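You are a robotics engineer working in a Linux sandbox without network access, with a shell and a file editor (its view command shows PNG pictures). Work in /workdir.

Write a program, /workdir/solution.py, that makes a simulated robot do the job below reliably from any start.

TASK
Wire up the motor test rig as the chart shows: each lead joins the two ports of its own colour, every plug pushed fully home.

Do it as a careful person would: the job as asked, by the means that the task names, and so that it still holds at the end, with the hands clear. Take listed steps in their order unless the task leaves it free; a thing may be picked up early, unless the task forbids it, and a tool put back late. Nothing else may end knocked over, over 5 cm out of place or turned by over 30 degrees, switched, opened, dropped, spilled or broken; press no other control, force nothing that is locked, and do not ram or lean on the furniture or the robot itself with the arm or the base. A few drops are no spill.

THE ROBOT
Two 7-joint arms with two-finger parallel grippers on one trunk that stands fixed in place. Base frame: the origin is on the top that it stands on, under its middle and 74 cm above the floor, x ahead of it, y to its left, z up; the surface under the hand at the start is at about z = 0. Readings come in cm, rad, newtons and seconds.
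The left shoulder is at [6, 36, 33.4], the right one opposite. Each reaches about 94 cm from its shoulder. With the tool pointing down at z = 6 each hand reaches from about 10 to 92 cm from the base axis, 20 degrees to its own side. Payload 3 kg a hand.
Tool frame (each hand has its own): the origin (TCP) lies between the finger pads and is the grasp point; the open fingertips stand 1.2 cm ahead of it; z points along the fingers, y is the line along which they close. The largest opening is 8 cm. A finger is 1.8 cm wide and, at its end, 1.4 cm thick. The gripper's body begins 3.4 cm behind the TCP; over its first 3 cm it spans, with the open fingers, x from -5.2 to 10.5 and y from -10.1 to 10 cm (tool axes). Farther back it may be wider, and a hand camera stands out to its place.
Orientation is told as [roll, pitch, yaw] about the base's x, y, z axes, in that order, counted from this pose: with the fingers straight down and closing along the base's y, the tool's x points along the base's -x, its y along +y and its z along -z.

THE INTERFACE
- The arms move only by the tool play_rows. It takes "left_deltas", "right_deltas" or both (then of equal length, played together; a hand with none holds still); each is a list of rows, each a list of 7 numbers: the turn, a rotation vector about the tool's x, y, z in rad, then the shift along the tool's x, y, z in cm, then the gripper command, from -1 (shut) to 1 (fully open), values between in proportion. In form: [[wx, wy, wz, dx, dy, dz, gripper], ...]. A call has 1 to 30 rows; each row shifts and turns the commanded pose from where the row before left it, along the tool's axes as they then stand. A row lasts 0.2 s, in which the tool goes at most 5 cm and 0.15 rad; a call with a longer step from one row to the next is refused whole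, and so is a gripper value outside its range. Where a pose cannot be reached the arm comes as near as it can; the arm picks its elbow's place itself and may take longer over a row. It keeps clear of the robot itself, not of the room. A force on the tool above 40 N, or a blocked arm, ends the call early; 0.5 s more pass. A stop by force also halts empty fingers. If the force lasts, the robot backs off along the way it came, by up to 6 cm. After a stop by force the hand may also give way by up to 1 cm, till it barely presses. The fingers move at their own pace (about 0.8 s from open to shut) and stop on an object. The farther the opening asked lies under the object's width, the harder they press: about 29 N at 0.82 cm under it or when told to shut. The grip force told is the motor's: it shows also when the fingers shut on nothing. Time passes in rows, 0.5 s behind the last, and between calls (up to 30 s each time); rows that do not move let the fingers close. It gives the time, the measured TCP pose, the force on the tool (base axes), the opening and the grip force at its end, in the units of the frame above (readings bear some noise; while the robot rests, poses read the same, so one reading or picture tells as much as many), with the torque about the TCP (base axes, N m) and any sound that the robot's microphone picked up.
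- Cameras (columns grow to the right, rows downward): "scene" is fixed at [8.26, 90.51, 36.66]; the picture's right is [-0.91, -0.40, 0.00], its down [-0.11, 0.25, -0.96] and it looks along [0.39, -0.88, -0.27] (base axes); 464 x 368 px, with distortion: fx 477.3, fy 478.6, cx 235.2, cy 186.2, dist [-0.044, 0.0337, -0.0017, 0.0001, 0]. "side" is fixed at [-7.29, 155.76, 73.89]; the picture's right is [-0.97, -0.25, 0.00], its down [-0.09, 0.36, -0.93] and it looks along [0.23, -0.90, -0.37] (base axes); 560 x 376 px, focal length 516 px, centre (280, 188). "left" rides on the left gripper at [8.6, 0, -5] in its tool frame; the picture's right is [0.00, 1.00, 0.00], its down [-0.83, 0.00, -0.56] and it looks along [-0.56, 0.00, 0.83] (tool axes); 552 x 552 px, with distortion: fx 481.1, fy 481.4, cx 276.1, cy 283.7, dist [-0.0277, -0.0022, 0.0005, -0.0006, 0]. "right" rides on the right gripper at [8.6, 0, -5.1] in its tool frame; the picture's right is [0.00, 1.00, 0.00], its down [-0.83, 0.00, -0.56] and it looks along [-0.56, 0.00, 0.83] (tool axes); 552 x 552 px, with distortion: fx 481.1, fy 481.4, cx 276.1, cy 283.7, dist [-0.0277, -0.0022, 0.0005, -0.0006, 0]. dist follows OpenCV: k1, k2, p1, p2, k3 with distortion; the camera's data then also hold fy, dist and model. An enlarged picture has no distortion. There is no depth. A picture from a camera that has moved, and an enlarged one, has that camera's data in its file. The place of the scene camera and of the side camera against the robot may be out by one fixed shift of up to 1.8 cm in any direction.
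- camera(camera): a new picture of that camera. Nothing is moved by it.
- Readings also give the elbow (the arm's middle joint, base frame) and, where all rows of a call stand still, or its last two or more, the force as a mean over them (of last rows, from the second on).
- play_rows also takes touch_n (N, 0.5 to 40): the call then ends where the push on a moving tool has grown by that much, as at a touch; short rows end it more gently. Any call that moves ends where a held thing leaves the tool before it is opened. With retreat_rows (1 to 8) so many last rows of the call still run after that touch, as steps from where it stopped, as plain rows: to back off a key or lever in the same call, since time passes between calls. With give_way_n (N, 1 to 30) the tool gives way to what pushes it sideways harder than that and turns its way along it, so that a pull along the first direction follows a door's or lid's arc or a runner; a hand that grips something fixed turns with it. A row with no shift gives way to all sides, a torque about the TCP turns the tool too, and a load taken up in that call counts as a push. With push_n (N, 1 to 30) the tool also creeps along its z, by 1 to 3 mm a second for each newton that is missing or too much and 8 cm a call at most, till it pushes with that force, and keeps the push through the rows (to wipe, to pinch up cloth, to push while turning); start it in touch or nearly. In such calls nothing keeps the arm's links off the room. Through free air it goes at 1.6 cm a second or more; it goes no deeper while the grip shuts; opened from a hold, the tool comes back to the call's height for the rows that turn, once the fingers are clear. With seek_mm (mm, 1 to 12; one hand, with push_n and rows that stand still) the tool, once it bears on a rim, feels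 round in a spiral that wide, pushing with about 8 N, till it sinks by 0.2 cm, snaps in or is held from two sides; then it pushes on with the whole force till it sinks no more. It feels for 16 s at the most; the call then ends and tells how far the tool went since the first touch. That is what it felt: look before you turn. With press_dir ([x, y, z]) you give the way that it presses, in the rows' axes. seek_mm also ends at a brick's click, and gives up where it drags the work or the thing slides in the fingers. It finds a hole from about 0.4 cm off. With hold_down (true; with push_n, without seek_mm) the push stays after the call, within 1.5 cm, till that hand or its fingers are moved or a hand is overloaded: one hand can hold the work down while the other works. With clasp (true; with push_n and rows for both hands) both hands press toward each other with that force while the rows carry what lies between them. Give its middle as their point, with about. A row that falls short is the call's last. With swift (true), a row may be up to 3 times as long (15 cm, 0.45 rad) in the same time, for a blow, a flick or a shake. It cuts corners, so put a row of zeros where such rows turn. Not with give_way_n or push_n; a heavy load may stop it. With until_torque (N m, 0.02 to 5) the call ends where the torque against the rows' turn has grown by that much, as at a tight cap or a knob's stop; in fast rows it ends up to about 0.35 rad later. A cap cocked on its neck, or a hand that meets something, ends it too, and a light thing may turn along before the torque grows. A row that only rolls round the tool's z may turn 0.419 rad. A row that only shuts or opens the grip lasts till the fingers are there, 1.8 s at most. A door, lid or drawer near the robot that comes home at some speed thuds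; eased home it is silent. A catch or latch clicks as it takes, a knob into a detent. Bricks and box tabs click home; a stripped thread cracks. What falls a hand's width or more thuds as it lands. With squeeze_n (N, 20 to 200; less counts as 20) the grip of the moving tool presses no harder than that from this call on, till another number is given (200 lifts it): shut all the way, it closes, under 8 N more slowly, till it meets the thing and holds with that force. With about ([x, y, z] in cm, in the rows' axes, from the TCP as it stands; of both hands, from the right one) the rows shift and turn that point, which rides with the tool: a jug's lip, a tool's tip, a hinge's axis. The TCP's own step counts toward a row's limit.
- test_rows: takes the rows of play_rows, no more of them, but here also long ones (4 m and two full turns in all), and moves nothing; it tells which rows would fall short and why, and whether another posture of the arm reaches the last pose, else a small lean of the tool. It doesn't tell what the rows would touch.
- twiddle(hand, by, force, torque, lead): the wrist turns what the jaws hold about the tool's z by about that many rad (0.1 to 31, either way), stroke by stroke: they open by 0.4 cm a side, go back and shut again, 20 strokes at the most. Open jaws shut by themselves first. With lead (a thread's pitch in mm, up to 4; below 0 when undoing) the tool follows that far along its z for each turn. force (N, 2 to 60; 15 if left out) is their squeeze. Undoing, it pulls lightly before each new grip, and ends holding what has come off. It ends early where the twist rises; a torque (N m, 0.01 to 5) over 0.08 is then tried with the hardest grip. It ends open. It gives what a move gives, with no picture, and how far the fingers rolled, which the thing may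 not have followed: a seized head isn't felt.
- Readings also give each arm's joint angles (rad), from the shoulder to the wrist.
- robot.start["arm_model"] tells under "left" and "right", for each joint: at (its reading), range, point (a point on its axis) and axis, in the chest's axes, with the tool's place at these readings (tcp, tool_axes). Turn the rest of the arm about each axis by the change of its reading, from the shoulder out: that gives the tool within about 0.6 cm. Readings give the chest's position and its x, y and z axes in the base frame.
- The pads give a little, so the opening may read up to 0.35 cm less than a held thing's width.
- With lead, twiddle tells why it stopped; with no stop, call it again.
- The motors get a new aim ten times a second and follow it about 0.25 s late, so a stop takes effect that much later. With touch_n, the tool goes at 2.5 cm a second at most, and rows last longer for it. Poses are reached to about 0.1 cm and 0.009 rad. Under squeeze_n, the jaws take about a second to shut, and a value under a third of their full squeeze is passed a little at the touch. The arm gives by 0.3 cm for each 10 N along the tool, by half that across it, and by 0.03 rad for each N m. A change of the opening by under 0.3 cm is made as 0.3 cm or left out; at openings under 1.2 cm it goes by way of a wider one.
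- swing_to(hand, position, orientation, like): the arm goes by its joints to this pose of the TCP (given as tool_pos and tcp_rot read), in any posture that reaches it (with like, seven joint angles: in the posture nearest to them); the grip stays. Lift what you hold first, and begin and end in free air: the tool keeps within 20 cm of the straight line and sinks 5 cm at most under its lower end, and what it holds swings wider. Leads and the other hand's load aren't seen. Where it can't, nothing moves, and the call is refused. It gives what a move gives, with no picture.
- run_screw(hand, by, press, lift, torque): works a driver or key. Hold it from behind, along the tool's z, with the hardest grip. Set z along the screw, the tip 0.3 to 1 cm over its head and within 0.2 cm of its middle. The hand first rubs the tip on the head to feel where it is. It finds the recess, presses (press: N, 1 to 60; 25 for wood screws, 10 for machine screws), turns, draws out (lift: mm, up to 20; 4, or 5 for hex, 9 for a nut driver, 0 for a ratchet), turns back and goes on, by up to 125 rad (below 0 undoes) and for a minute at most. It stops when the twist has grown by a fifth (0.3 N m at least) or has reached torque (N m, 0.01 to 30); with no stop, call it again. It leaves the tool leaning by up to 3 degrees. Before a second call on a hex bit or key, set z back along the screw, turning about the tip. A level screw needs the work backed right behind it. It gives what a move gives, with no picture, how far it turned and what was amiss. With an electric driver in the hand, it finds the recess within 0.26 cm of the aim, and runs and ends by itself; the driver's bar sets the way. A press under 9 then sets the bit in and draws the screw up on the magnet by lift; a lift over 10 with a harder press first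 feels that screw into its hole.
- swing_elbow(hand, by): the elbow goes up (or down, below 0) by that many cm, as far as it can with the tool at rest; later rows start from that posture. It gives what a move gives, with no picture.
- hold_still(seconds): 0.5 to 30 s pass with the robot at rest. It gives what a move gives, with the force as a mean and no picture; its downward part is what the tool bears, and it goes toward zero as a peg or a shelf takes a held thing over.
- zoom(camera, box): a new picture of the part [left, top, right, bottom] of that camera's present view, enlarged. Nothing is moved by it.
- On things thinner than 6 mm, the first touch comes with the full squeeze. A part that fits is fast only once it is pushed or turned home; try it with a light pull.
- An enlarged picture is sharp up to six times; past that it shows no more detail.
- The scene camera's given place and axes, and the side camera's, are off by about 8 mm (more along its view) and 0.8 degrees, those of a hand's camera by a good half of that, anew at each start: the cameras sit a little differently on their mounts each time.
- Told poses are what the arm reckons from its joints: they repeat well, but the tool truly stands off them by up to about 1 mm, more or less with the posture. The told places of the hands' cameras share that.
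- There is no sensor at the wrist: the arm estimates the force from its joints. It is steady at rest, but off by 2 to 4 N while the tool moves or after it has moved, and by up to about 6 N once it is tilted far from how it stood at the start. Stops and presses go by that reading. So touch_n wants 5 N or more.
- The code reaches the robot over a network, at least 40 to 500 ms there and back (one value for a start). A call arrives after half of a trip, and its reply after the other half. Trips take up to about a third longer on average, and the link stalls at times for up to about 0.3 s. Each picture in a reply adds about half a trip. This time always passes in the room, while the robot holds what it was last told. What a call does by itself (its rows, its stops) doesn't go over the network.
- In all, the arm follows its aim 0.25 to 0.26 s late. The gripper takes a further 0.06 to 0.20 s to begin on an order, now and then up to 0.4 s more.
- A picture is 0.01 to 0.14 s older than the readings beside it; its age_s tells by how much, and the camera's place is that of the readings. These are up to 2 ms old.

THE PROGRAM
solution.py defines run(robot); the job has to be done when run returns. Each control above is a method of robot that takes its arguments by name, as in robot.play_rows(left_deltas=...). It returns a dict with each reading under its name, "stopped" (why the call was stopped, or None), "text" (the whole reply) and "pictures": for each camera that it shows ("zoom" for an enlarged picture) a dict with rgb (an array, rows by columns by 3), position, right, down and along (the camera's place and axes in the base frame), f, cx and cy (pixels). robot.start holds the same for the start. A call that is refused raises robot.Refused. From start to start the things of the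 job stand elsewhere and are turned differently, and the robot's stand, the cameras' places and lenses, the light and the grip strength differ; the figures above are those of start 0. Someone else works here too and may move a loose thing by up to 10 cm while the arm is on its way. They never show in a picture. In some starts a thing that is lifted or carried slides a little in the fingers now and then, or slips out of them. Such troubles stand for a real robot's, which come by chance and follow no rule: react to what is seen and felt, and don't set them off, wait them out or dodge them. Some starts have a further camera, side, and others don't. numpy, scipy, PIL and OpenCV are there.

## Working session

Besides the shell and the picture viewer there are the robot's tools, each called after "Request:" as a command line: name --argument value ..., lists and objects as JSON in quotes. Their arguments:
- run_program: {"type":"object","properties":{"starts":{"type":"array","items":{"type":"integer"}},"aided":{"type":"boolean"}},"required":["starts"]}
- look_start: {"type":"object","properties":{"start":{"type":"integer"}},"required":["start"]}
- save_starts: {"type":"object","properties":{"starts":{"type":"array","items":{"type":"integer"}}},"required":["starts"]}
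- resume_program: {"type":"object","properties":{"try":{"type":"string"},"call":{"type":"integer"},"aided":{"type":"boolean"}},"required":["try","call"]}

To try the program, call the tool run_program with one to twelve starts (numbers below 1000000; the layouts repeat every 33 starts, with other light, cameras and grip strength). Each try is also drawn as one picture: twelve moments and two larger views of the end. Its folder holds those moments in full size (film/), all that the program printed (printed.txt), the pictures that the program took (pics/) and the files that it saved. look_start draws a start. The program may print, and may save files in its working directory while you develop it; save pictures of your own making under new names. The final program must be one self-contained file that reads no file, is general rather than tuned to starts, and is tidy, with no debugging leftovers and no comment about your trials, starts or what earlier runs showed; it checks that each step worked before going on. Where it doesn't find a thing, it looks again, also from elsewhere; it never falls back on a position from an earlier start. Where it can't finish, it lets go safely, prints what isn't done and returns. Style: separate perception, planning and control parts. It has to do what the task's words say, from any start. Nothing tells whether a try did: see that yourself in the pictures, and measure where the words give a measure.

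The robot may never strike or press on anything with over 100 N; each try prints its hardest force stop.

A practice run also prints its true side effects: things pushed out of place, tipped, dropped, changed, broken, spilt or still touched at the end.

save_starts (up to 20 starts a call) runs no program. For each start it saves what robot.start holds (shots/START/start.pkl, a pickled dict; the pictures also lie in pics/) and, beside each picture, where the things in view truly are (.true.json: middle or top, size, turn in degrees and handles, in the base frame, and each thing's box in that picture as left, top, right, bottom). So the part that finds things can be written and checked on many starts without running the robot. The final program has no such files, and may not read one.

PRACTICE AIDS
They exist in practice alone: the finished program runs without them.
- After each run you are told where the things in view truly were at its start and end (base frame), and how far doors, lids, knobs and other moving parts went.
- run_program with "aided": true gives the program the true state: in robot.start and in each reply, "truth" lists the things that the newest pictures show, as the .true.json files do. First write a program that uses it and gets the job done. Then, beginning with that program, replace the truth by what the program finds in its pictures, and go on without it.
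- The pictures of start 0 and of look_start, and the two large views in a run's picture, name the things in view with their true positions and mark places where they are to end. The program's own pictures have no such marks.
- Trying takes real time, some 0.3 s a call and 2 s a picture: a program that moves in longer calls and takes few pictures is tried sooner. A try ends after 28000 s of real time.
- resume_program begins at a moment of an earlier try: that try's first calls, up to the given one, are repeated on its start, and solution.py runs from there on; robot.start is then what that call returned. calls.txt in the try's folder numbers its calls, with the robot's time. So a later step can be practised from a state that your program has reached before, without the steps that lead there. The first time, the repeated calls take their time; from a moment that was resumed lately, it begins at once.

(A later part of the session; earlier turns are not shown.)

```bash
cd /workdir && cat src/d3_plugs.py; cat dev/t43.py | head -50
```

```text
def lying_poses(middles, yaws, shape, slopes=0.0):
    """Plug poses with the body's middle at these places; the pin points along the yaw."""
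    yaws, slopes = np.broadcast_arrays(yaws, slopes)
    poses = np.tile(np.eye(4), (len(yaws), 1, 1))
    poses[:, :3, :3] = Rotation.from_euler("yz", np.column_stack([-90 * DEG - slopes, yaws + np.pi])).as_matrix()
    poses[:, :3, 3] = middles + shape.middle * poses[:, :3, 2]
    return poses


def plug_scores(view, shape, poses):
    """How much the picture looks like a plug at each pose (1 at best), and how much of it is in view."""
    tips, axes = poses[:, None, :3, 3], poses[:, None, :3, 2]
    across = unit(np.cross(axes, tips - view.place))

    def share(colour, stations, widths, peak=False):
        aside = np.array([side * w for w in widths for side in (-1, 1)])[:, None]
        points = (tips - np.reshape(stations, (-1, 1)) * axes)[:, :, None] + aside * across[:, None]
        seen = view.shows(points)
        values = view.sample(points, view.shares[colour]) * seen
        if peak:
            return values.max(2).mean(1)
        return values.sum((1, 2)) / (seen.sum((1, 2)) + 0.5)

    colour, r = shape.colour, shape.radius
    stations = np.linspace(shape.pin + 0.2, shape.shoulder - 0.15, 5)
    body = share(colour, stations, (0.12, r - 0.17))
    pin = share(shape.pin_colour, np.linspace(0.15, shape.pin - 0.3, 3), (0.1,), peak=True)
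    cable = share(colour, shape.end + np.array([0.1, 0.8, 1.2]), (0.08, 0.3), peak=True)
    flanks = share(colour, stations, (r + 0.22, r + 0.45))
    ends = share(colour, (shape.pin - 0.7, shape.pin - 0.4, shape.neck + 0.15, shape.end), (r,))
    ahead = share(colour, (-0.4, -0.8), (0.08, 0.3), peak=True)
    score = body * (0.62 + 0.2 * pin + 0.18 * cable) - 0.7 * flanks - 0.35 * ends - 0.12 * ahead
    return score, view.shows(tips - stations[:, None] * axes).mean(1)


def polish(score, start, spread, random, rounds=5, count=120):
    """Climb from start to the values that score best, by ever narrower random trials."""
    best = np.array(start, float)
    for narrowing in 0.55 ** np.arange(rounds):
        trials = best + np.vstack([0 * best, random.normal(0, narrowing, (count, len(best))) * spread])
        scores = score(trials)
        best = trials[scores.argmax()]
    return best, scores.max()


def find_plugs(view, shape, room, least=0.5):
    """(score, pose) of the plugs of one colour that lie in view, the best first."""
    points = grid(view.place - 32, view.place + 32, 0.2, 0)
    points[..., 2] = room.floor_height(points) + shape.radius
    share = view.sample(points, view.shares[shape.colour]) * view.shows(points)
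    blobs = cv2.GaussianBlur(share, (0, 0), 1.5) - cv2.GaussianBlur(share, (0, 0), 6)
    ridge = (blobs > 0.25) & (blobs > cv2.dilate(blobs, np.ones((3, 3))) - 0.04)
    middles = points[ridge][np.argsort(-blobs[ridge])]
    middles = middles[room.in_sight(middles, view.place)][:1000]
    yaws = np.arange(0, 360, 15) * DEG
    scores = np.array([plug_scores(view, shape, lying_poses(middles, np.full(len(middles), yaw), shape))[0]
                       for yaw in yaws]).reshape(len(yaws), -1) if len(middles) else np.zeros((1, 1))
    random, found = np.random.default_rng(0), []
    while scores.max() > 0.6 * least and len(found) < 6:
        yaw, index = np.unravel_index(scores.argmax(), scores.shape)
        middle = middles[index]
        scores[:, length(middles - middle) < 1.0] = 0

        def poses(x):
            return lying_poses(middle + x[:, :3], x[:, 3], shape)

        x, score = max((polish(lambda x: np.prod(plug_scores(view, shape, poses(x)), 0),
                               (0, 0, 0, yaws[yaw] + half), (0.2, 0.2, 0, 0.1), random) for half in (0, np.pi)),
                       key=lambda result: result[1])
        found.append((score, poses(x[None])[0]))
    return distinct([(score, pose) for score, pose in found if score > least], shape)


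def distinct(found, shape):
    """The best of each cluster of (score, pose), the best first."""
    kept = []
    for score, pose in sorted(found, key=lambda plug: -plug[0]):
        if all(length(shape.centre(pose) - shape.centre(near)) > 1.1 for _, near in kept):
            kept.append((score, pose))
    return kept


def outline(view, pose, corners, spacing=0.08):
    """Points (in the plug's frame) on the outline of a convex part, with the outline's outward normals."""
    pixels = view.project(apply(pose, corners))
    hull = cv2.convexHull(np.float32(pixels), returnPoints=False)[:, 0]
    hull = np.r_[hull, hull[0]]
    sides = np.diff(pixels[hull], axis=0)
    way = np.r_[0, np.cumsum(length(sides))]
    marks = np.arange(0, way[-1], spacing * view.scale(pose[:3, 3]))
    normals = unit(sides[np.searchsorted(way, marks, "right") - 1, ::-1] * (1, -1))
    return np.column_stack([np.interp(marks, way, corners[hull, i]) for i in range(3)]), normals


def plug_edges(view, shape, pose, bladed):
    """For each of the plug's parts: the points of its outline, their normals, and whether it is the blade."""
    def turned(*rings):
        return np.concatenate([ring(radius, 8 if bladed else 32) - behind * UP for behind, radius in rings])

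    def before(behind, corners):
        points, normals = outline(view, pose, corners)
        return points[-points[:, 2] < behind], normals[-points[:, 2] < behind], False

    face, eye = (shape.pin, shape.radius), apply(inverse(pose), view.place)
    yield before(shape.neck - 0.05, turned(face, (shape.shoulder, shape.radius), (shape.neck, 0.25)))
    if unit(eye)[2] > 0.25:
        yield before(shape.neck, turned(face))
    if not shape.keyed:
        yield before(shape.pin - 0.35, turned((0.05, 0.13), (0.2, 0.2), (shape.pin, 0.2)))
    elif bladed:
        for corners in blade_faces(shape, eye):
            points, normals = outline(view, pose, corners, 0.05)
            to_face = (shape.pin + points[:, 2:]) / (points[:, 2:] - eye[2])
            hidden = length((points + to_face * (eye - points))[:, :2]) < shape.radius + 0.05
            free = ~(hidden & (eye[2] < -shape.pin)) & (points[:, 2] > 0.08 - shape.pin)
            yield points[free], normals[free], True


def blade_faces(shape, eye):
    """The corners of those faces of a blade that are well seen from a place in the plug's frame."""
    signs, middle = np.array(list(itertools.product((-1, 1), repeat=3))), -shape.pin / 2 * UP
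    corners = middle + signs * (BLADE_WIDTH, BLADE_THICKNESS, shape.pin) / 2
    return [corners[signs[:, axis] * facing > 0] for axis, facing in enumerate(unit(eye - middle))
            if abs(facing) > 0.05 and (axis < 2 or facing > 0)]


def edge_strengths(view, pixels, width, from_dark):
    """How clearly the colour changes, or turns lighter, at each of the pixels, which run in rows (0 to 1)."""
    profiles = np.pad(np.log(lookup(view.image, pixels) + 8), ((0, 0), (width, width), (0, 0)), "edge")
    sums = np.cumsum(profiles, 1)
    steps = (sums[:, 2 * width:] + sums[:, :-2 * width] - 2 * sums[:, width:-width]) / (0.55 * width)
    return np.tanh(length(np.maximum(steps, 0) if from_dark else steps))


def edge_terms(view, shape, pose, reach, freedoms):
    """For points on the plug's outline: how a small move of the plug shifts them outward, their normals,
    and how far out the picture has the edge (cm; NaN where it has none)."""
    scale, offsets, rows = view.scale(shape.centre(pose)), np.linspace(-1, 1, 41) * (reach + 0.06), []
    spacing = offsets[1] - offsets[0]
    for points, normals, is_blade in plug_edges(view, shape, pose, freedoms == 6):
        shown = view.shows(apply(pose, points))
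        points, normals = points[shown], normals[shown]
        pixels = view.project(apply(pose, points))
        steps = edge_strengths(view, pixels[:, None] + normals[:, None] * offsets[:, None] * scale,
                               max(int((0.07 if freedoms == 6 else 0.11) / spacing), 3), is_blade)
        at = np.clip((steps - 0.2 * np.abs(offsets) / reach).argmax(1), 1, len(offsets) - 2)
        before, peak, after = (np.take_along_axis(steps, at[:, None] + d, 1)[:, 0] for d in (-1, 0, 1))
        fraction = np.clip((before - after) / np.minimum(2 * (before + after - 2 * peak), -1e-6), -0.5, 0.5)
        found = np.where(peak > 0.35, offsets[at] + (fraction + 0.5) * spacing, np.nan)
        moves = [view.project(apply(pose @ shape.nudge(0.01 * axis), points)) - pixels for axis in np.eye(freedoms)]
        rows.append(((np.array(moves) * normals).sum(-1).T / (0.01 * scale), normals, found))
    return [np.concatenate(column) for column in zip(*rows)]


def fit_outline(views, doubts, shape, guess, spread, first=0.0, reaches=(0.45, 0.35, 0.22, 0.15, 0.12)):
    """Lay the plug's outline on the pictures. doubts tells by how much each view may be shifted (cm), and
    spread by how much the guess may be off (as in PlugShape.nudge; a sixth value brings in the blade).
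    Gives the pose and, for each view, by how much the outline's points miss their edges."""
    count = len(spread)
    values = np.r_[first + np.zeros(count), np.zeros(3 * len(views))]
    spread = np.r_[spread, np.ravel([(doubt, doubt, 0.03) for doubt in doubts])]
    for reach in reaches:
        terms, misses, pose = [], [], guess @ shape.nudge(values[:count])
        for view, at in zip(views, itertools.count(count, 3)):
            slide = values[at:at + 2] @ view.pose[:3, :2].T
            moves, normals, found = edge_terms(view, shape, shifted(pose, slide), reach, count)
            terms.append(np.pad(moves, ((0, 0), (0, 3 * len(views)))))
            terms[-1][:, at:at + 3] = np.column_stack([normals, np.ones(len(normals))])
            misses.append(found - values[at + 2])
        valid = np.isfinite(np.concatenate(misses))
        all_terms, all_misses = np.concatenate(terms)[valid], np.concatenate(misses)[valid]
        change = np.zeros(len(values))
        for noise in reach * np.array([1, 0.5, 0.3, 0.2, 0.15]):
            weights = 1 / (0.05 ** 2 * (1 + ((all_misses - all_terms @ change) / noise) ** 2))
            change = np.linalg.solve(all_terms.T * weights @ all_terms + np.diag(spread ** -2.0),
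                                     all_terms.T * weights @ all_misses - values / spread ** 2)
        values += change
    misses = [np.nan_to_num(miss - term @ change, nan=1) for term, miss in zip(terms, misses)]
    return guess @ shape.nudge(values[:count]), misses


def fit_plug(*arguments):
    """Like fit_outline, but gives for each view the share of the outline that fits."""
    pose, misses = fit_outline(*arguments)
    return pose, [np.sum(np.abs(miss) < 0.045) / (len(miss) + 10) for miss in misses]


def fit_blade(views, doubts, shape, guess, spread):
    """The pose of a plug with a blade, whose roll may be any, and the share of its outline that fits."""
    def fitted(start, *steps):
        mix = (inverse(start) @ guess)[:3, :3] ** 2
        turned = np.sqrt(np.r_[mix @ np.square(spread[:3]), mix[:2, :2] @ np.square(spread[3:]), 0.05])
        pose, misses = fit_outline(views, doubts, shape, start, turned, *steps)
        hits = np.exp(-(np.concatenate(misses) / 0.025) ** 2)
        return -np.sum(hits - 0.2), pose, hits.mean()

    _, rough, _ = ranked(fitted(guess @ turn("z", roll)) for roll in np.arange(-90, 90, 15) * DEG)[0]
    return ranked(fitted(rough @ turn("z", roll), 0.0, (0.08, 0.06, 0.04))
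                  for roll in np.arange(-45, 46, 5) * DEG)[0][1:]


def squared(hold):
    """The hold turned about the plug's axis till the plug's y lies along the tool's."""
    return hold @ turn("z", np.arctan2(-hold[1, 0], hold[1, 1]))


def track_plug(view, doubt, shape, hold, spread):
    """Like fit_plug in one view, for a held plug, which may have slid; all is in the tool's frame."""
    guess = squared(hold)

    def score(trials):
        poses = np.array([guess @ shape.nudge(values) for values in trials])
        return plug_scores(view, shape, poses)[0] - 0.01 * ((trials / spread) ** 2).sum(1)

    rough, _ = polish(score, np.zeros(5), np.array(spread), np.random.default_rng(0), count=250)
    near, far = (fit_plug([view], [doubt], shape, guess, spread, first) for first in (0.0, rough))
    pose, (fit,) = far if far[1][0] > near[1][0] + 0.1 else near
    return pose @ inverse(guess) @ hold, fit


def track_blade(views, shape, hold):
    """Like fit_blade, for a held plug; of the two rolls that look alike, it keeps to the hold's."""
    seen, fit = fit_blade(views, [0.02] * len(views), shape, squared(hold), (0.25, 0.15, 0.25, 0.03, 0.15))
    return seen @ turn("z", np.pi * (seen[:3, 0] @ hold[:3, 0] < 0)), fit


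def locate_resting_plug(views, shape, guess, room):
    """A plug's pose from a view from above and others from the side, and the share of its outline
    that fits. Unless they show otherwise, it lies flat."""
    middle, yaw = shape.centre(guess), np.arctan2(guess[1, 2], guess[0, 2])
    ray, doubts = views[0].place - middle, [1e-3] + [0.05] * (len(views) - 1)
    rises, slopes = grid((-0.6, -48 * DEG), (3.5, 49 * DEG), (0.15, 6 * DEG), 0).reshape(-1, 3).T[:2]
    options = []
    for pointing in (yaw, yaw + np.pi):
        poses = lying_poses(middle + rises[:, None] * ray / ray[2], pointing, shape, slopes)
        scores = sum(plug_scores(view, shape, poses)[0] for view in views) - 0.05 * (np.abs(rises) + np.abs(slopes))
        free, fits = fit_plug(views, doubts, shape, poses[scores.argmax()], (0.3, 0.3, 0.4, 0.15, 0.15))
        centre = shape.centre(free)
        rest = room.floor_height(centre) + shape.radius
        level = lying_poses((*centre[:2], rest), [np.arctan2(free[1, 2], free[0, 2])], shape)[0]
        level, level_fits = fit_plug(views, doubts, shape, level, (0.04, 0.4, 0.4, 0.1, 0.02))
        raised = (abs(free[2, 2]) > 0.08 or centre[2] > rest + 0.2) and sum(fits) > sum(level_fits) + 0.08
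        pose, fits = (free, fits) if raised else (level, level_fits)
        likeness = sum(plug_scores(view, shape, pose[None])[0][0] for view in views)
        options.append((sum(fits) + likeness, pose, np.mean(fits)))
    return max(options, key=lambda option: option[0])[1:]


def resting_roll(views, shape, plug):
    """By how much a lying plug has to be turned about its axis to have its blade as the views show it."""
    seen, _ = fit_blade(views, [1e-3] + [0.05] * (len(views) - 1), shape, plug, (0.05, 0.05, 0.05, 0.02, 0.02))
    return np.arctan2(seen[:3, 0] @ plug[:3, 1], seen[:3, 0] @ plug[:3, 0])


def standing_plug(views, rig, port, shape):
    """How high over its seat a plug stands in the port, and the share of its outline that fits;
    that is 0 where a view shows the open hole."""
    if max(hole_contrast(view, rig, port, shape.keyed) for view in views) > 0.65:
        return 0.0, 0.0
    seat = seated_pose(rig, port, shape)
    pose, fits = max((fit_plug(views, [0.03] * len(views), shape, shifted(seat, rise * UP),
                               (0.05, 0.05, 0.3, 0.03, 0.03), 0.0, (0.2, 0.12, 0.1)) for rise in (0, 0.5, 1)),
                     key=lambda result: sum(result[1]))
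    return (pose - seat)[2, 3], np.mean(fits) + 1e-3
exec(open('/workdir/dev/env.py').read())
from multiprocessing import Pool
def job(r):
  F=fits_of(r[5:]); R=[]
  for i,f in enumerate(F):
    if f['kind']!='hold' or f['colour']=='white' or F[i-1]['kind']!='hold': continue
    d=f['views'][0]; sh=PlugShape(f['colour']); best=None
    for h in HANDS:
        T=d['tools'][h][0]; W=T@f['pose']; c=apply(W,(0,0,-sh.end/2))
        for t in d['truth'] or []:
            if t['name']==sh.colour+' plug' and length(c-t['centre'])<1.2: best=T,W,c,t
    if not best: continue
    T,W,c,t=best; v=unpack(d); g=squared(f['guess']); row=[F[i-2]['kind']=='over',t['tilt']]
    def ev(p,fit):
        W=T@centred(p); return [np.degrees(np.arccos(-W[2,2])),fit,*((t['centre']-apply(T@p,(0,0,-sh.end/2)))@T[:3,:3])]
    row+=ev(f['pose'],f['fits'])
    for sp in ((.03,.1,.1,.01,.004),(.05,.1,.15,.01,.01)):
        p,(fit,)=fit_plug([v],[.03],sh,g,sp); row+=ev(p,fit)
    R.append(row)
  return R
R=np.array(sum(Pool(4).map(job,sorted(glob.glob('runs/061*'))),[])); pickle.dump(R,open('dev/t43.pkl','wb'))
for first in (1,0):
  A=R[R[:,0]==first]; print('first',first,len(A))
  for k in (7,12):
    for m in (-9,0,.03,.06,.1,.15,9):
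        use=A[:,3]>A[:,k+1]+m; e=np.abs(np.where(use,A[:,2],A[:,k])-A[:,1]); print(' k',k,'margin',m,'wide used',use.sum(),'err>2',(e>2).sum(),'>3',(e>3).sum(),'mean',e.mean().round(2))
```

```bash
cd /workdir && cat src/d2_colours.py src/c_vision.py; cat dev/x_dev.py
```

```text
def chroma(rgb):
    """log(R/G) and log(B/G), which shade and brightness leave nearly alone."""
    logs = np.log(rgb + 8)
    return logs[..., ::2] - logs[..., 1:2]


def lightness(rgb):
    return np.log(rgb + 8).mean(-1)


def soft_step(x):
    return 0.5 + 0.5 * np.tanh(x)


def surroundings(image, span):
    """The median over some 3.5 cm around each pixel of an image that is span cm across."""
    cells = cv2.resize(np.float32(image), (max(round(span / 0.7), 5),) * 2, interpolation=cv2.INTER_AREA)
    return cv2.resize(cv2.medianBlur(cells, 5), image.shape[::-1])


class Palette:
    """How one camera shows colours, gauged on the rig's grey plate and on the table around it."""

    HUES = {"red": (0.89, -0.11), "orange": (0.53, -0.71), "yellow": (0.09, -0.94), "blue": (-0.32, 0.68)}

    def __init__(self, view, rig):
        plate = view.sample(apply(rig, grid((-10, -10), (-6, 0), 0.5, RIG_PLATE[1][2]).reshape(-1, 3)))
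        around = apply(rig, grid((-24, -20), (5, 26), 0.7, 0).reshape(-1, 3))
        table = view.sample(around[view.shows(around) & (box_distance(apply(inverse(rig), around), *RIG_PLATE) > 1)])
        self.grey = np.median(chroma(plate), 0)
        self.tints = {"grey": np.zeros(2), "table": np.median(chroma(table), 0) - self.grey, **self.HUES}
        self.level = np.median(lightness(table))

    def port_colour(self, view, place):
        face = np.median(view.sample(place + ring(0.62)), 0)
        name = min(["grey", *self.HUES], key=lambda name: length(chroma(face) - self.grey - self.tints[name]))
        if name == "grey":
            return "white" if lightness(face) > self.level else "black"
        return name

    def shares(self, image, span):
        """For each colour, how far each pixel has it (0 to 1). On a light grey, white has to be lighter still."""
        image = cv2.GaussianBlur(image, (0, 0), 0.7)
        tint = chroma(image) - self.grey.astype(np.float32)
        clipped = soft_step((image - 245) / 5)
        fits = {}
        for name, centre in self.tints.items():
            strength = np.clip(tint @ unit(centre) / length(centre), 0.7, 1.5) if name in self.HUES else np.float32(1)
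            misses = tint - strength[..., None] * np.float32(centre)
            misses[..., 0] *= 1 - clipped[..., 0] * (misses[..., 0] < 0)
            misses[..., 1] *= 1 - 0.4 * clipped[..., 1] * (misses[..., 1] > 0)
            fits[name] = 1 / (0.006 + (misses ** 2).sum(-1, dtype=np.float32)) ** 2
        total = sum(fits.values())
        shares = {name: fit / total for name, fit in fits.items()}
        light = lightness(image) - self.level
        nearby = [cv2.GaussianBlur(cv2.resize(a, (24, 24), interpolation=cv2.INTER_AREA), (0, 0), 1.5)
                  for a in (light * shares["table"], shares["table"] + 0.03)]
        light -= cv2.resize(nearby[0] / nearby[1], light.shape[::-1])
        white = shares["grey"] * soft_step((light + 0.05) / 0.25)
        outshone = soft_step((surroundings(light, span) + 0.13 - light) / 0.07)
        shares["white"] = white * (1 - outshone * np.minimum(2 * surroundings(white, span), 1))
        dark = shares["table"] * soft_step((-0.55 - light) / 0.15)
        shares["black"] = shares["grey"] * soft_step((-0.3 - light) / 0.25) + dark
        shares["table"] -= dark
        shares["brass"] = shares["yellow"] + shares["orange"]
        return {name: np.float32(share) for name, share in shares.items()}


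class Floor:
    """A map of the colours on the table, as they were last seen."""

    STEP = 0.2

    def __init__(self):
        self.points = grid((-6, -54), (70, 50), self.STEP, 0.2)
        self.seen = np.zeros(self.points.shape[:2], np.float32)
        self.shares = {name: 0 * self.seen for name in ("table", *COLOURS)}

    def take_in(self, view, room):
        shown = view.shows(self.points)
        points = self.points[shown]
        self.seen[shown] = 1
        beyond_rig = room.rig_distance(points) > 0.6
        for name, share in self.shares.items():
            share[shown] = view.sample(points, view.shares[name]) * (beyond_rig | (name not in ("black", "white")))

    def forget(self, colour):
        self.shares[colour][:] = 0

    def cover(self):
        """Maps of what the leads cover, and of what their plugs do."""
        leads = sum(self.shares[colour] for colour in COLOURS)
        return leads, cv2.morphologyEx(leads, cv2.MORPH_OPEN, np.ones((3, 3)))

    def crowding(self, colour):
        """A map of how near the other leads lie (0 to 1); what was never seen counts half."""
        leads = np.float32(sum(self.shares[name] for name in COLOURS if name != colour) > 0.55)
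        leads = cv2.morphologyEx(leads, cv2.MORPH_OPEN, np.ones((2, 1))) + cv2.morphologyEx(
            leads, cv2.MORPH_OPEN, np.ones((1, 2)))
        gaps = self.STEP * cv2.distanceTransform(np.uint8(leads == 0), cv2.DIST_L2, 3)
        return np.maximum(np.clip((3.5 - gaps) / 2, 0, 1), 0.5 - 0.5 * self.seen)

    def strands(self, colour):
        """Places where a lead runs straight for a while, and the angle at which it runs."""
        share, yaws = self.shares[colour], np.arange(0, 180, 10) * DEG
        places = self.points[(share > 0.6) & (cv2.blur(share, (2, 2)) > 0.5)]
        strip = grid((-1.2, -0.9), (1.21, 0.91), 0.3, 0)
        profiles = np.array([self.sample(places[:, None, None] + apply(turn("z", yaw), strip), share).mean(1)
                             for yaw in yaws]).reshape(len(yaws), len(places), strip.shape[1])
        scores = profiles @ np.array([-1, -0.2, 0.1, 1, 0.1, -0.2, -1])
        strands = []
        for i in np.argsort(-scores.max(0)):
            if scores[:, i].max() > 0.6 and all(length(places[i] - place) > 1.2 for place, _ in strands):
                strands.append((places[i], yaws[scores[:, i].argmax()]))
        return strands

    def sample(self, points, image):
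        return lookup(image, (points - self.points[0, 0])[..., 1::-1] / self.STEP)

    def curl(self, shape, plug):
        """The level direction, square to a lying plug, in which the rest of its lead lies."""
        ahead = unit(plug[:3, 2] * (1, 1, 0))
        aside = np.cross(UP, ahead)
        spots = grid((-13, 1.2), (0, 6), 0.2, 0).reshape(-1, 3)
        sides = [self.sample(plug[:3, 3] + spots[:, :1] * ahead + side * spots[:, 1:2] * aside,
                             self.shares[shape.colour]).mean() for side in (1, -1)]
        return aside if sides[0] > sides[1] else -aside
# =============================================================================
# Perception
# =============================================================================

class View:
    """A picture with its camera. mount corrects the told place of a hand's camera, and
    balls (centres, radii) are parts of the robot that may be in the way. It shows about span cm across."""

    def __init__(self, picture, mount=np.eye(4), balls=((), ()), palette=None, span=42):
        axes = np.column_stack([picture["right"], picture["down"], picture["along"]])
        self.told = make_pose(picture["position"], Rotation.from_matrix(axes).as_matrix())
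        self.pose = self.told @ mount
        self.image = np.ascontiguousarray(picture["rgb"], np.float32)
        self.focal = np.array([picture["f"], picture.get("fy", picture["f"])])
        self.centre = np.array([picture["cx"], picture["cy"]])
        self.dist = picture.get("dist", (0, 0, 0, 0, 0))
        self.depth = self.ball_depths(self.local(np.reshape(balls[0], (-1, 3))), np.array(balls[1]))
        self.depth[:2] = self.depth[-2:] = self.depth[:, :2] = self.depth[:, -2:] = 0
        self.shares = palette.shares(self.image, span) if palette else {}

    @property
    def place(self):
        return self.pose[:3, 3]

    def local(self, points):
        return (np.asarray(points, float) - self.place) @ self.pose[:3, :3]

    def ball_depths(self, centres, radii):
        """For each pixel, the depth of the nearest ball that covers it."""
        size = self.image.shape[1::-1]
        pixels = np.stack(np.meshgrid(*(np.arange(1.5, n, 4) for n in size)), -1)
        rays = unit(np.dstack([(pixels - self.centre) / self.focal, np.ones(pixels.shape[:2])]))
        along = rays @ centres.T
        covered = (along > 0) & (along ** 2 > (centres ** 2).sum(1) - radii ** 2)
        depths = np.min(np.where(covered, centres[:, 2], 1e3), -1, initial=1e3)
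        return cv2.resize(np.float32(depths), size, interpolation=cv2.INTER_NEAREST)

    def scale(self, point):
        """Pixels to the cm at the point."""
        return self.focal[0] / max(self.local(point)[2], 1)

    def project(self, points):
        local = self.local(points)
        depth = np.maximum(local[..., 2], 1e-3)
        x, y = local[..., 0] / depth, local[..., 1] / depth
        k1, k2, p1, p2, k3 = self.dist
        r2 = np.minimum(x * x + y * y, 1.5)
        radial = 1 + r2 * (k1 + r2 * (k2 + r2 * k3))
        bent = np.stack([x * radial + 2 * p1 * x * y + p2 * (r2 + 2 * x * x),
                         y * radial + 2 * p2 * x * y + p1 * (r2 + 2 * y * y)], -1)
        return np.clip(bent * self.focal + self.centre, -1e4, 1e4)

    def shows(self, points):
        """Whether the points lie in the picture, and not behind the robot."""
        depth = self.local(points)[..., 2]
        return (depth > 1) & (depth < self.sample(points, self.depth))

    def sample(self, points, image=None):
        """The picture's (or another image's) values where the points appear."""
        return lookup(self.image if image is None else image, self.project(points))


def lookup(image, pixels):
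    places = np.asarray(pixels, np.float32).reshape(-1, 2)
    padded = np.resize(places, (len(places) // 512 + 1, 512, 2))
    values = cv2.remap(image, padded, None, cv2.INTER_LINEAR, borderMode=cv2.BORDER_REPLICATE)
    return values.reshape(-1, *image.shape[2:])[:len(places)].reshape(np.shape(pixels)[:-1] + image.shape[2:])


def ring(radius, count=40):
    return radius * np.array([flat(angle) for angle in np.arange(count) * 2 * np.pi / count])


def grid(low, high, step, height):
    """Points on a level plane; x grows with the rows and y with the columns."""
    x, y = np.meshgrid(*map(np.arange, low[:2], high[:2], np.broadcast_to(step, 2)), indexing="ij")
    return np.stack([x, y, np.full_like(x, height, float)], -1)
import pickle,time,traceback,functools
np.set_printoptions(precision=2,suppress=True,linewidth=200)
class Dev:
    F=None; n=0; robot=None; fits=[]; job=None; truth=None; depth=0; quiet=False; states=[]
def note(*a): print(*a,file=Dev.F); Dev.F.flush()
class Spy:
    def __init__(s,r): s.r=r; s.start=r.start; s.Refused=r.Refused
    def __getattr__(s,name):
        def f(**k):
            Dev.n+=1
            try: r=getattr(s.r,name)(**k)
            except s.Refused as e: note(f'   #{Dev.n} {name} REFUSED',str(e)[:300]); raise
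            if 'truth' in r and r['truth']: Dev.truth=r['truth']
            if 'stopped' in r and 'left_tool_pos' in r:
                h=k.get('hand') or ('left' if 'left_deltas' in k else 'right')
                extra=[l for l in r['text'].splitlines() if l.startswith('heard') or 'short' in l or 'slid' in l]
                o={a:b for a,b in k.items() if a not in('hand','left_deltas','right_deltas','position','orientation','like','press_dir','about')}
                if not Dev.quiet or r['stopped']: note(f'   #{Dev.n} t{r["t"]:.0f} {name[:4]} {h[0]}',np.array(r[h+'_tool_pos']),np.round(np.array(r[h+'_tcp_rot'])/DEG).astype(int),'w',r[h+'_grip_width'],'F',np.array(r[h+'_ft_force']).round(0),o or '',(r['stopped'] or '').split('; the commanded')[0].split('hand): ')[-1],' '.join(extra)[:300])
            else: note(f'   #{Dev.n} {name}',k)
            return r
        return f
def brief(a):
    if isinstance(a,PlugShape): return a.colour
    if isinstance(a,Errand): return f'{a.shape.colour}>{a.port}'
    if isinstance(a,Load): return f'curl{a.curl}'
    if isinstance(a,(str,int,np.integer)): return str(a)
    return '.'
def trace(cls,name):
    f=getattr(cls,name)
    @functools.wraps(f)
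    def g(self,*a,**k):
        note(f'> {name}',*map(brief,a),'cpu',round(time.process_time()))
        return f(self,*a,**k)
    setattr(cls,name,g)
def pack(v):
    ok,b=cv2.imencode('.jpg',v.image.astype(np.uint8)[:,:,::-1],[cv2.IMWRITE_JPEG_QUALITY,97,cv2.IMWRITE_JPEG_SAMPLING_FACTOR,cv2.IMWRITE_JPEG_SAMPLING_FACTOR_444])
    return dict(jpg=b,pose=v.pose,focal=v.focal,centre=v.centre,dist=v.dist,**v.dev)
_vi=View.__init__
def _vinit(s,picture,mount=np.eye(4),balls=((),()),palette=None,*a,**k):
    _vi(s,picture,mount,balls,palette,*a,**k); s.dev=dict(span=(a or (42,))[0],balls=balls,palette=palette and dict(vars(palette)),n=Dev.n,truth=Dev.truth,tools=Dev.job and {h:(Dev.job.hands.pose(h),Dev.job.hands.width(h)) for h in HANDS})
View.__init__=_vinit
def logged(kind,views,shape,guess,pose,fit,**more):
    d=inverse(guess)@pose; c=apply(pose,(0,0,-shape.end/2))
    T=[t for t in (Dev.truth or []) if t['name']==shape.colour+' plug']
    t=min(T,key=lambda t:length(c-t['centre'])) if T else None
    held=kind in('hold','blade'); t=None if kind not in('rest','near') else t
    note('   fit',len(Dev.fits),kind,shape.colour,*(('tip',pose[:3,3],'tilt',np.round(pose[:2,2]/DEG),'abs',round((np.arctan2(pose[1,0],pose[0,0])/DEG+90)%180-90)) if held else (c,'slope',round(np.arcsin(pose[2,2])/DEG))),'moved',shape.centre(d)+shape.middle*UP,d[:2,2],'roll',round(np.arctan2(d[1,0],d[0,0])/DEG),'fit',np.round(fit,2),*(('| err',c-t['centre'],t['tilt']) if t and length(c-t['centre'])<4 else ()))
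    Dev.fits.append(dict(kind=kind,views=[pack(v) for v in views],colour=shape.colour,guess=guess,pose=pose,fits=fit,n=Dev.n,**more))
def caller(): return traceback.extract_stack()[-3].name
_fit,_track,_rest,_blade=fit_plug,track_plug,locate_resting_plug,track_blade
def fit_plug(views,doubts,shape,guess,spread,*a):
    r=_fit(views,doubts,shape,guess,spread,*a)
    if caller()=='pick_up': logged('near',views,shape,guess,*r)
    return r
def track_plug(view,doubt,shape,hold,spread):
    r=_track(view,doubt,shape,hold,spread); logged('over' if caller()=='hand_over' else 'hold',[view],shape,hold,*r); return r
def locate_resting_plug(views,shape,guess,room):
    r=_rest(views,shape,guess,room); logged('rest',views,shape,guess,*r); return r
def track_blade(V,shape,hold):
    r=_blade(V,shape,hold); logged('blade',V,shape,hold,*r); return r
_tap=Job.tap
def _ltap(s,hand,plug):
    Dev.quiet=True
    try: r=_tap(s,hand,plug)
    finally: Dev.quiet=False
    m=min((shifted(seated_pose(s.room.rig,p,PlugShape('white')),.92*UP) for p in (8,9)),key=lambda m:length((m-r)[:3,3])); d=inverse(m)@r; e=inverse(m)@plug
    note(f'   #{Dev.n} tap want',e[:2,3],'got',d[:3,3],'tw',round((np.arctan2(d[1,0],d[0,0])/DEG+90)%180-90),'F',np.round(s.hands.reading[hand+'_ft_force']),'snap'*s.hands.heard('snap')); return r
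Job.tap=_ltap
_ld=Job.lay_down
def _lld(s,hand,errand,ways):
    w=_ld(s,hand,errand,ways); c=w.pose[:3,:3]@s.loads[hand].curl; note('   curl',round(np.arctan2(c[1],c[0])/DEG)%360); return w
Job.lay_down=_lld
_up=Planner.useful_picks
def _lup(s,errand,plug,curl):
    r=_up(s,errand,plug,curl)
    if not r:
        note('   no useful pick; picks:',len(s.picks(errand.shape,plug)),'state',len(Dev.states))
        Dev.states.append(dict(colour=errand.shape.colour,port=errand.port,anchor_port=errand.anchor_port,plug=plug,curl=curl,room=pickle.dumps(vars(s.room)),seen=s.floor.seen.astype(np.float16),shares={k:v.astype(np.float16) for k,v in s.floor.shares.items()},mishaps=s.mishaps))
    return r
Planner.useful_picks=_lup
for _n in [n for n in vars(Job) if n not in('__init__','go','go_to_any','rest','look_at','wired','errand','grasp','hover','take_up','let_go','tap','look_from_side','go_over_port','disc_offset','attempt','loose_plugs','look_for','note_height','note_empty','ROUNDS','ATTEMPTS') and not n.startswith('__') and callable(getattr(Job,n)) and not isinstance(vars(Job)[n],staticmethod)]: trace(Job,_n)
def snap(tag,point=None):
    J=Dev.job; R=J.hands.robot
    try:
        h=min(HANDS,key=lambda h:J.hands.pose(h)[2,3]); p=J.hands.pose(h)[:3,3]
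        note('   SNAP',tag); R.camera(camera=h); R.camera(camera=other(h))
        v=View(R.start['pictures']['scene']); u=np.clip(v.project(p*(1,1,.6)),(70,70),(394,298)); R.zoom(camera='scene',box=[int(x) for x in np.r_[u-70,u+70]])
    except Exception as e: note('snap failed',e)
_rec=Job.recover
def _lrec(s):
    if any(np.abs(s.hands.joints(h)-s.planner.rests[h]).max()>.1 for h in HANDS): snap('recover')
    return _rec(s)
Job.recover=_lrec
_sd=Job.set_down
def _lsd(s,hand):
    had=hand in s.loads; c=had and s.loads[hand].shape.colour; r=_sd(s,hand)
    if had: note('   set down at',s.spots[c])
    return r
Job.set_down=_lsd
_do=Job.disc_offset
def _ldo(s,hand,place):
    r=_do(s,hand,place); note('   disc',r); return r
Job.disc_offset=_ldo
def dev_run(robot,body):
    Dev.F=open('log.txt','w')
    try:
        Dev.job=Job(Spy(robot)); body(Dev.job)
    except Exception as e:
        traceback.print_exc(file=Dev.F); print('EXC',str(e)[:100])
    if Dev.job: pickle.dump((Dev.job.rigs,[pack(v) for v in getattr(Dev.job,'port_views',[])],dict(Dev.job.room.seated)),open('ports.pkl','wb'))
    pickle.dump(Dev.states,open('states.pkl','wb'))
    pickle.dump(Dev.fits,open('fits.pkl','wb')); Dev.F.close()

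_sp=standing_plug
def standing_plug(views,rig,port,shape):
    r=_sp(views,rig,port,shape)
    if not getattr(Dev.job,'port_views',None) or Dev.job.port_views[-1] is not views[-1]: Dev.job.port_views=getattr(Dev.job,'port_views',[])+list(views)
    if r[1]: note('   port',port,np.round(r,2),'' if port in Dev.job.room.seated else 'NOT SEATED')
    return r
def _lnh(s,port,h):
    Dev.heights=getattr(Dev,'heights',[])+[(int(port),round(float(h),2))]; note('   HEIGHT',port,round(h,2),'w',s.hands.width('left'),s.hands.width('right'))
Job.note_height=_lnh
_print=print; Dev.msgs=[]
def print(*a,**k):
    if 'file' in k: return _print(*a,**k)
    m=' '.join(map(str,a)); note('TROUBLE',m); Dev.msgs.append(f'#{Dev.n} '+m.replace(' lead:',':').replace('the ','').replace('no plug can be taken where it lies','NG').split('; commanded')[0][:60])
```

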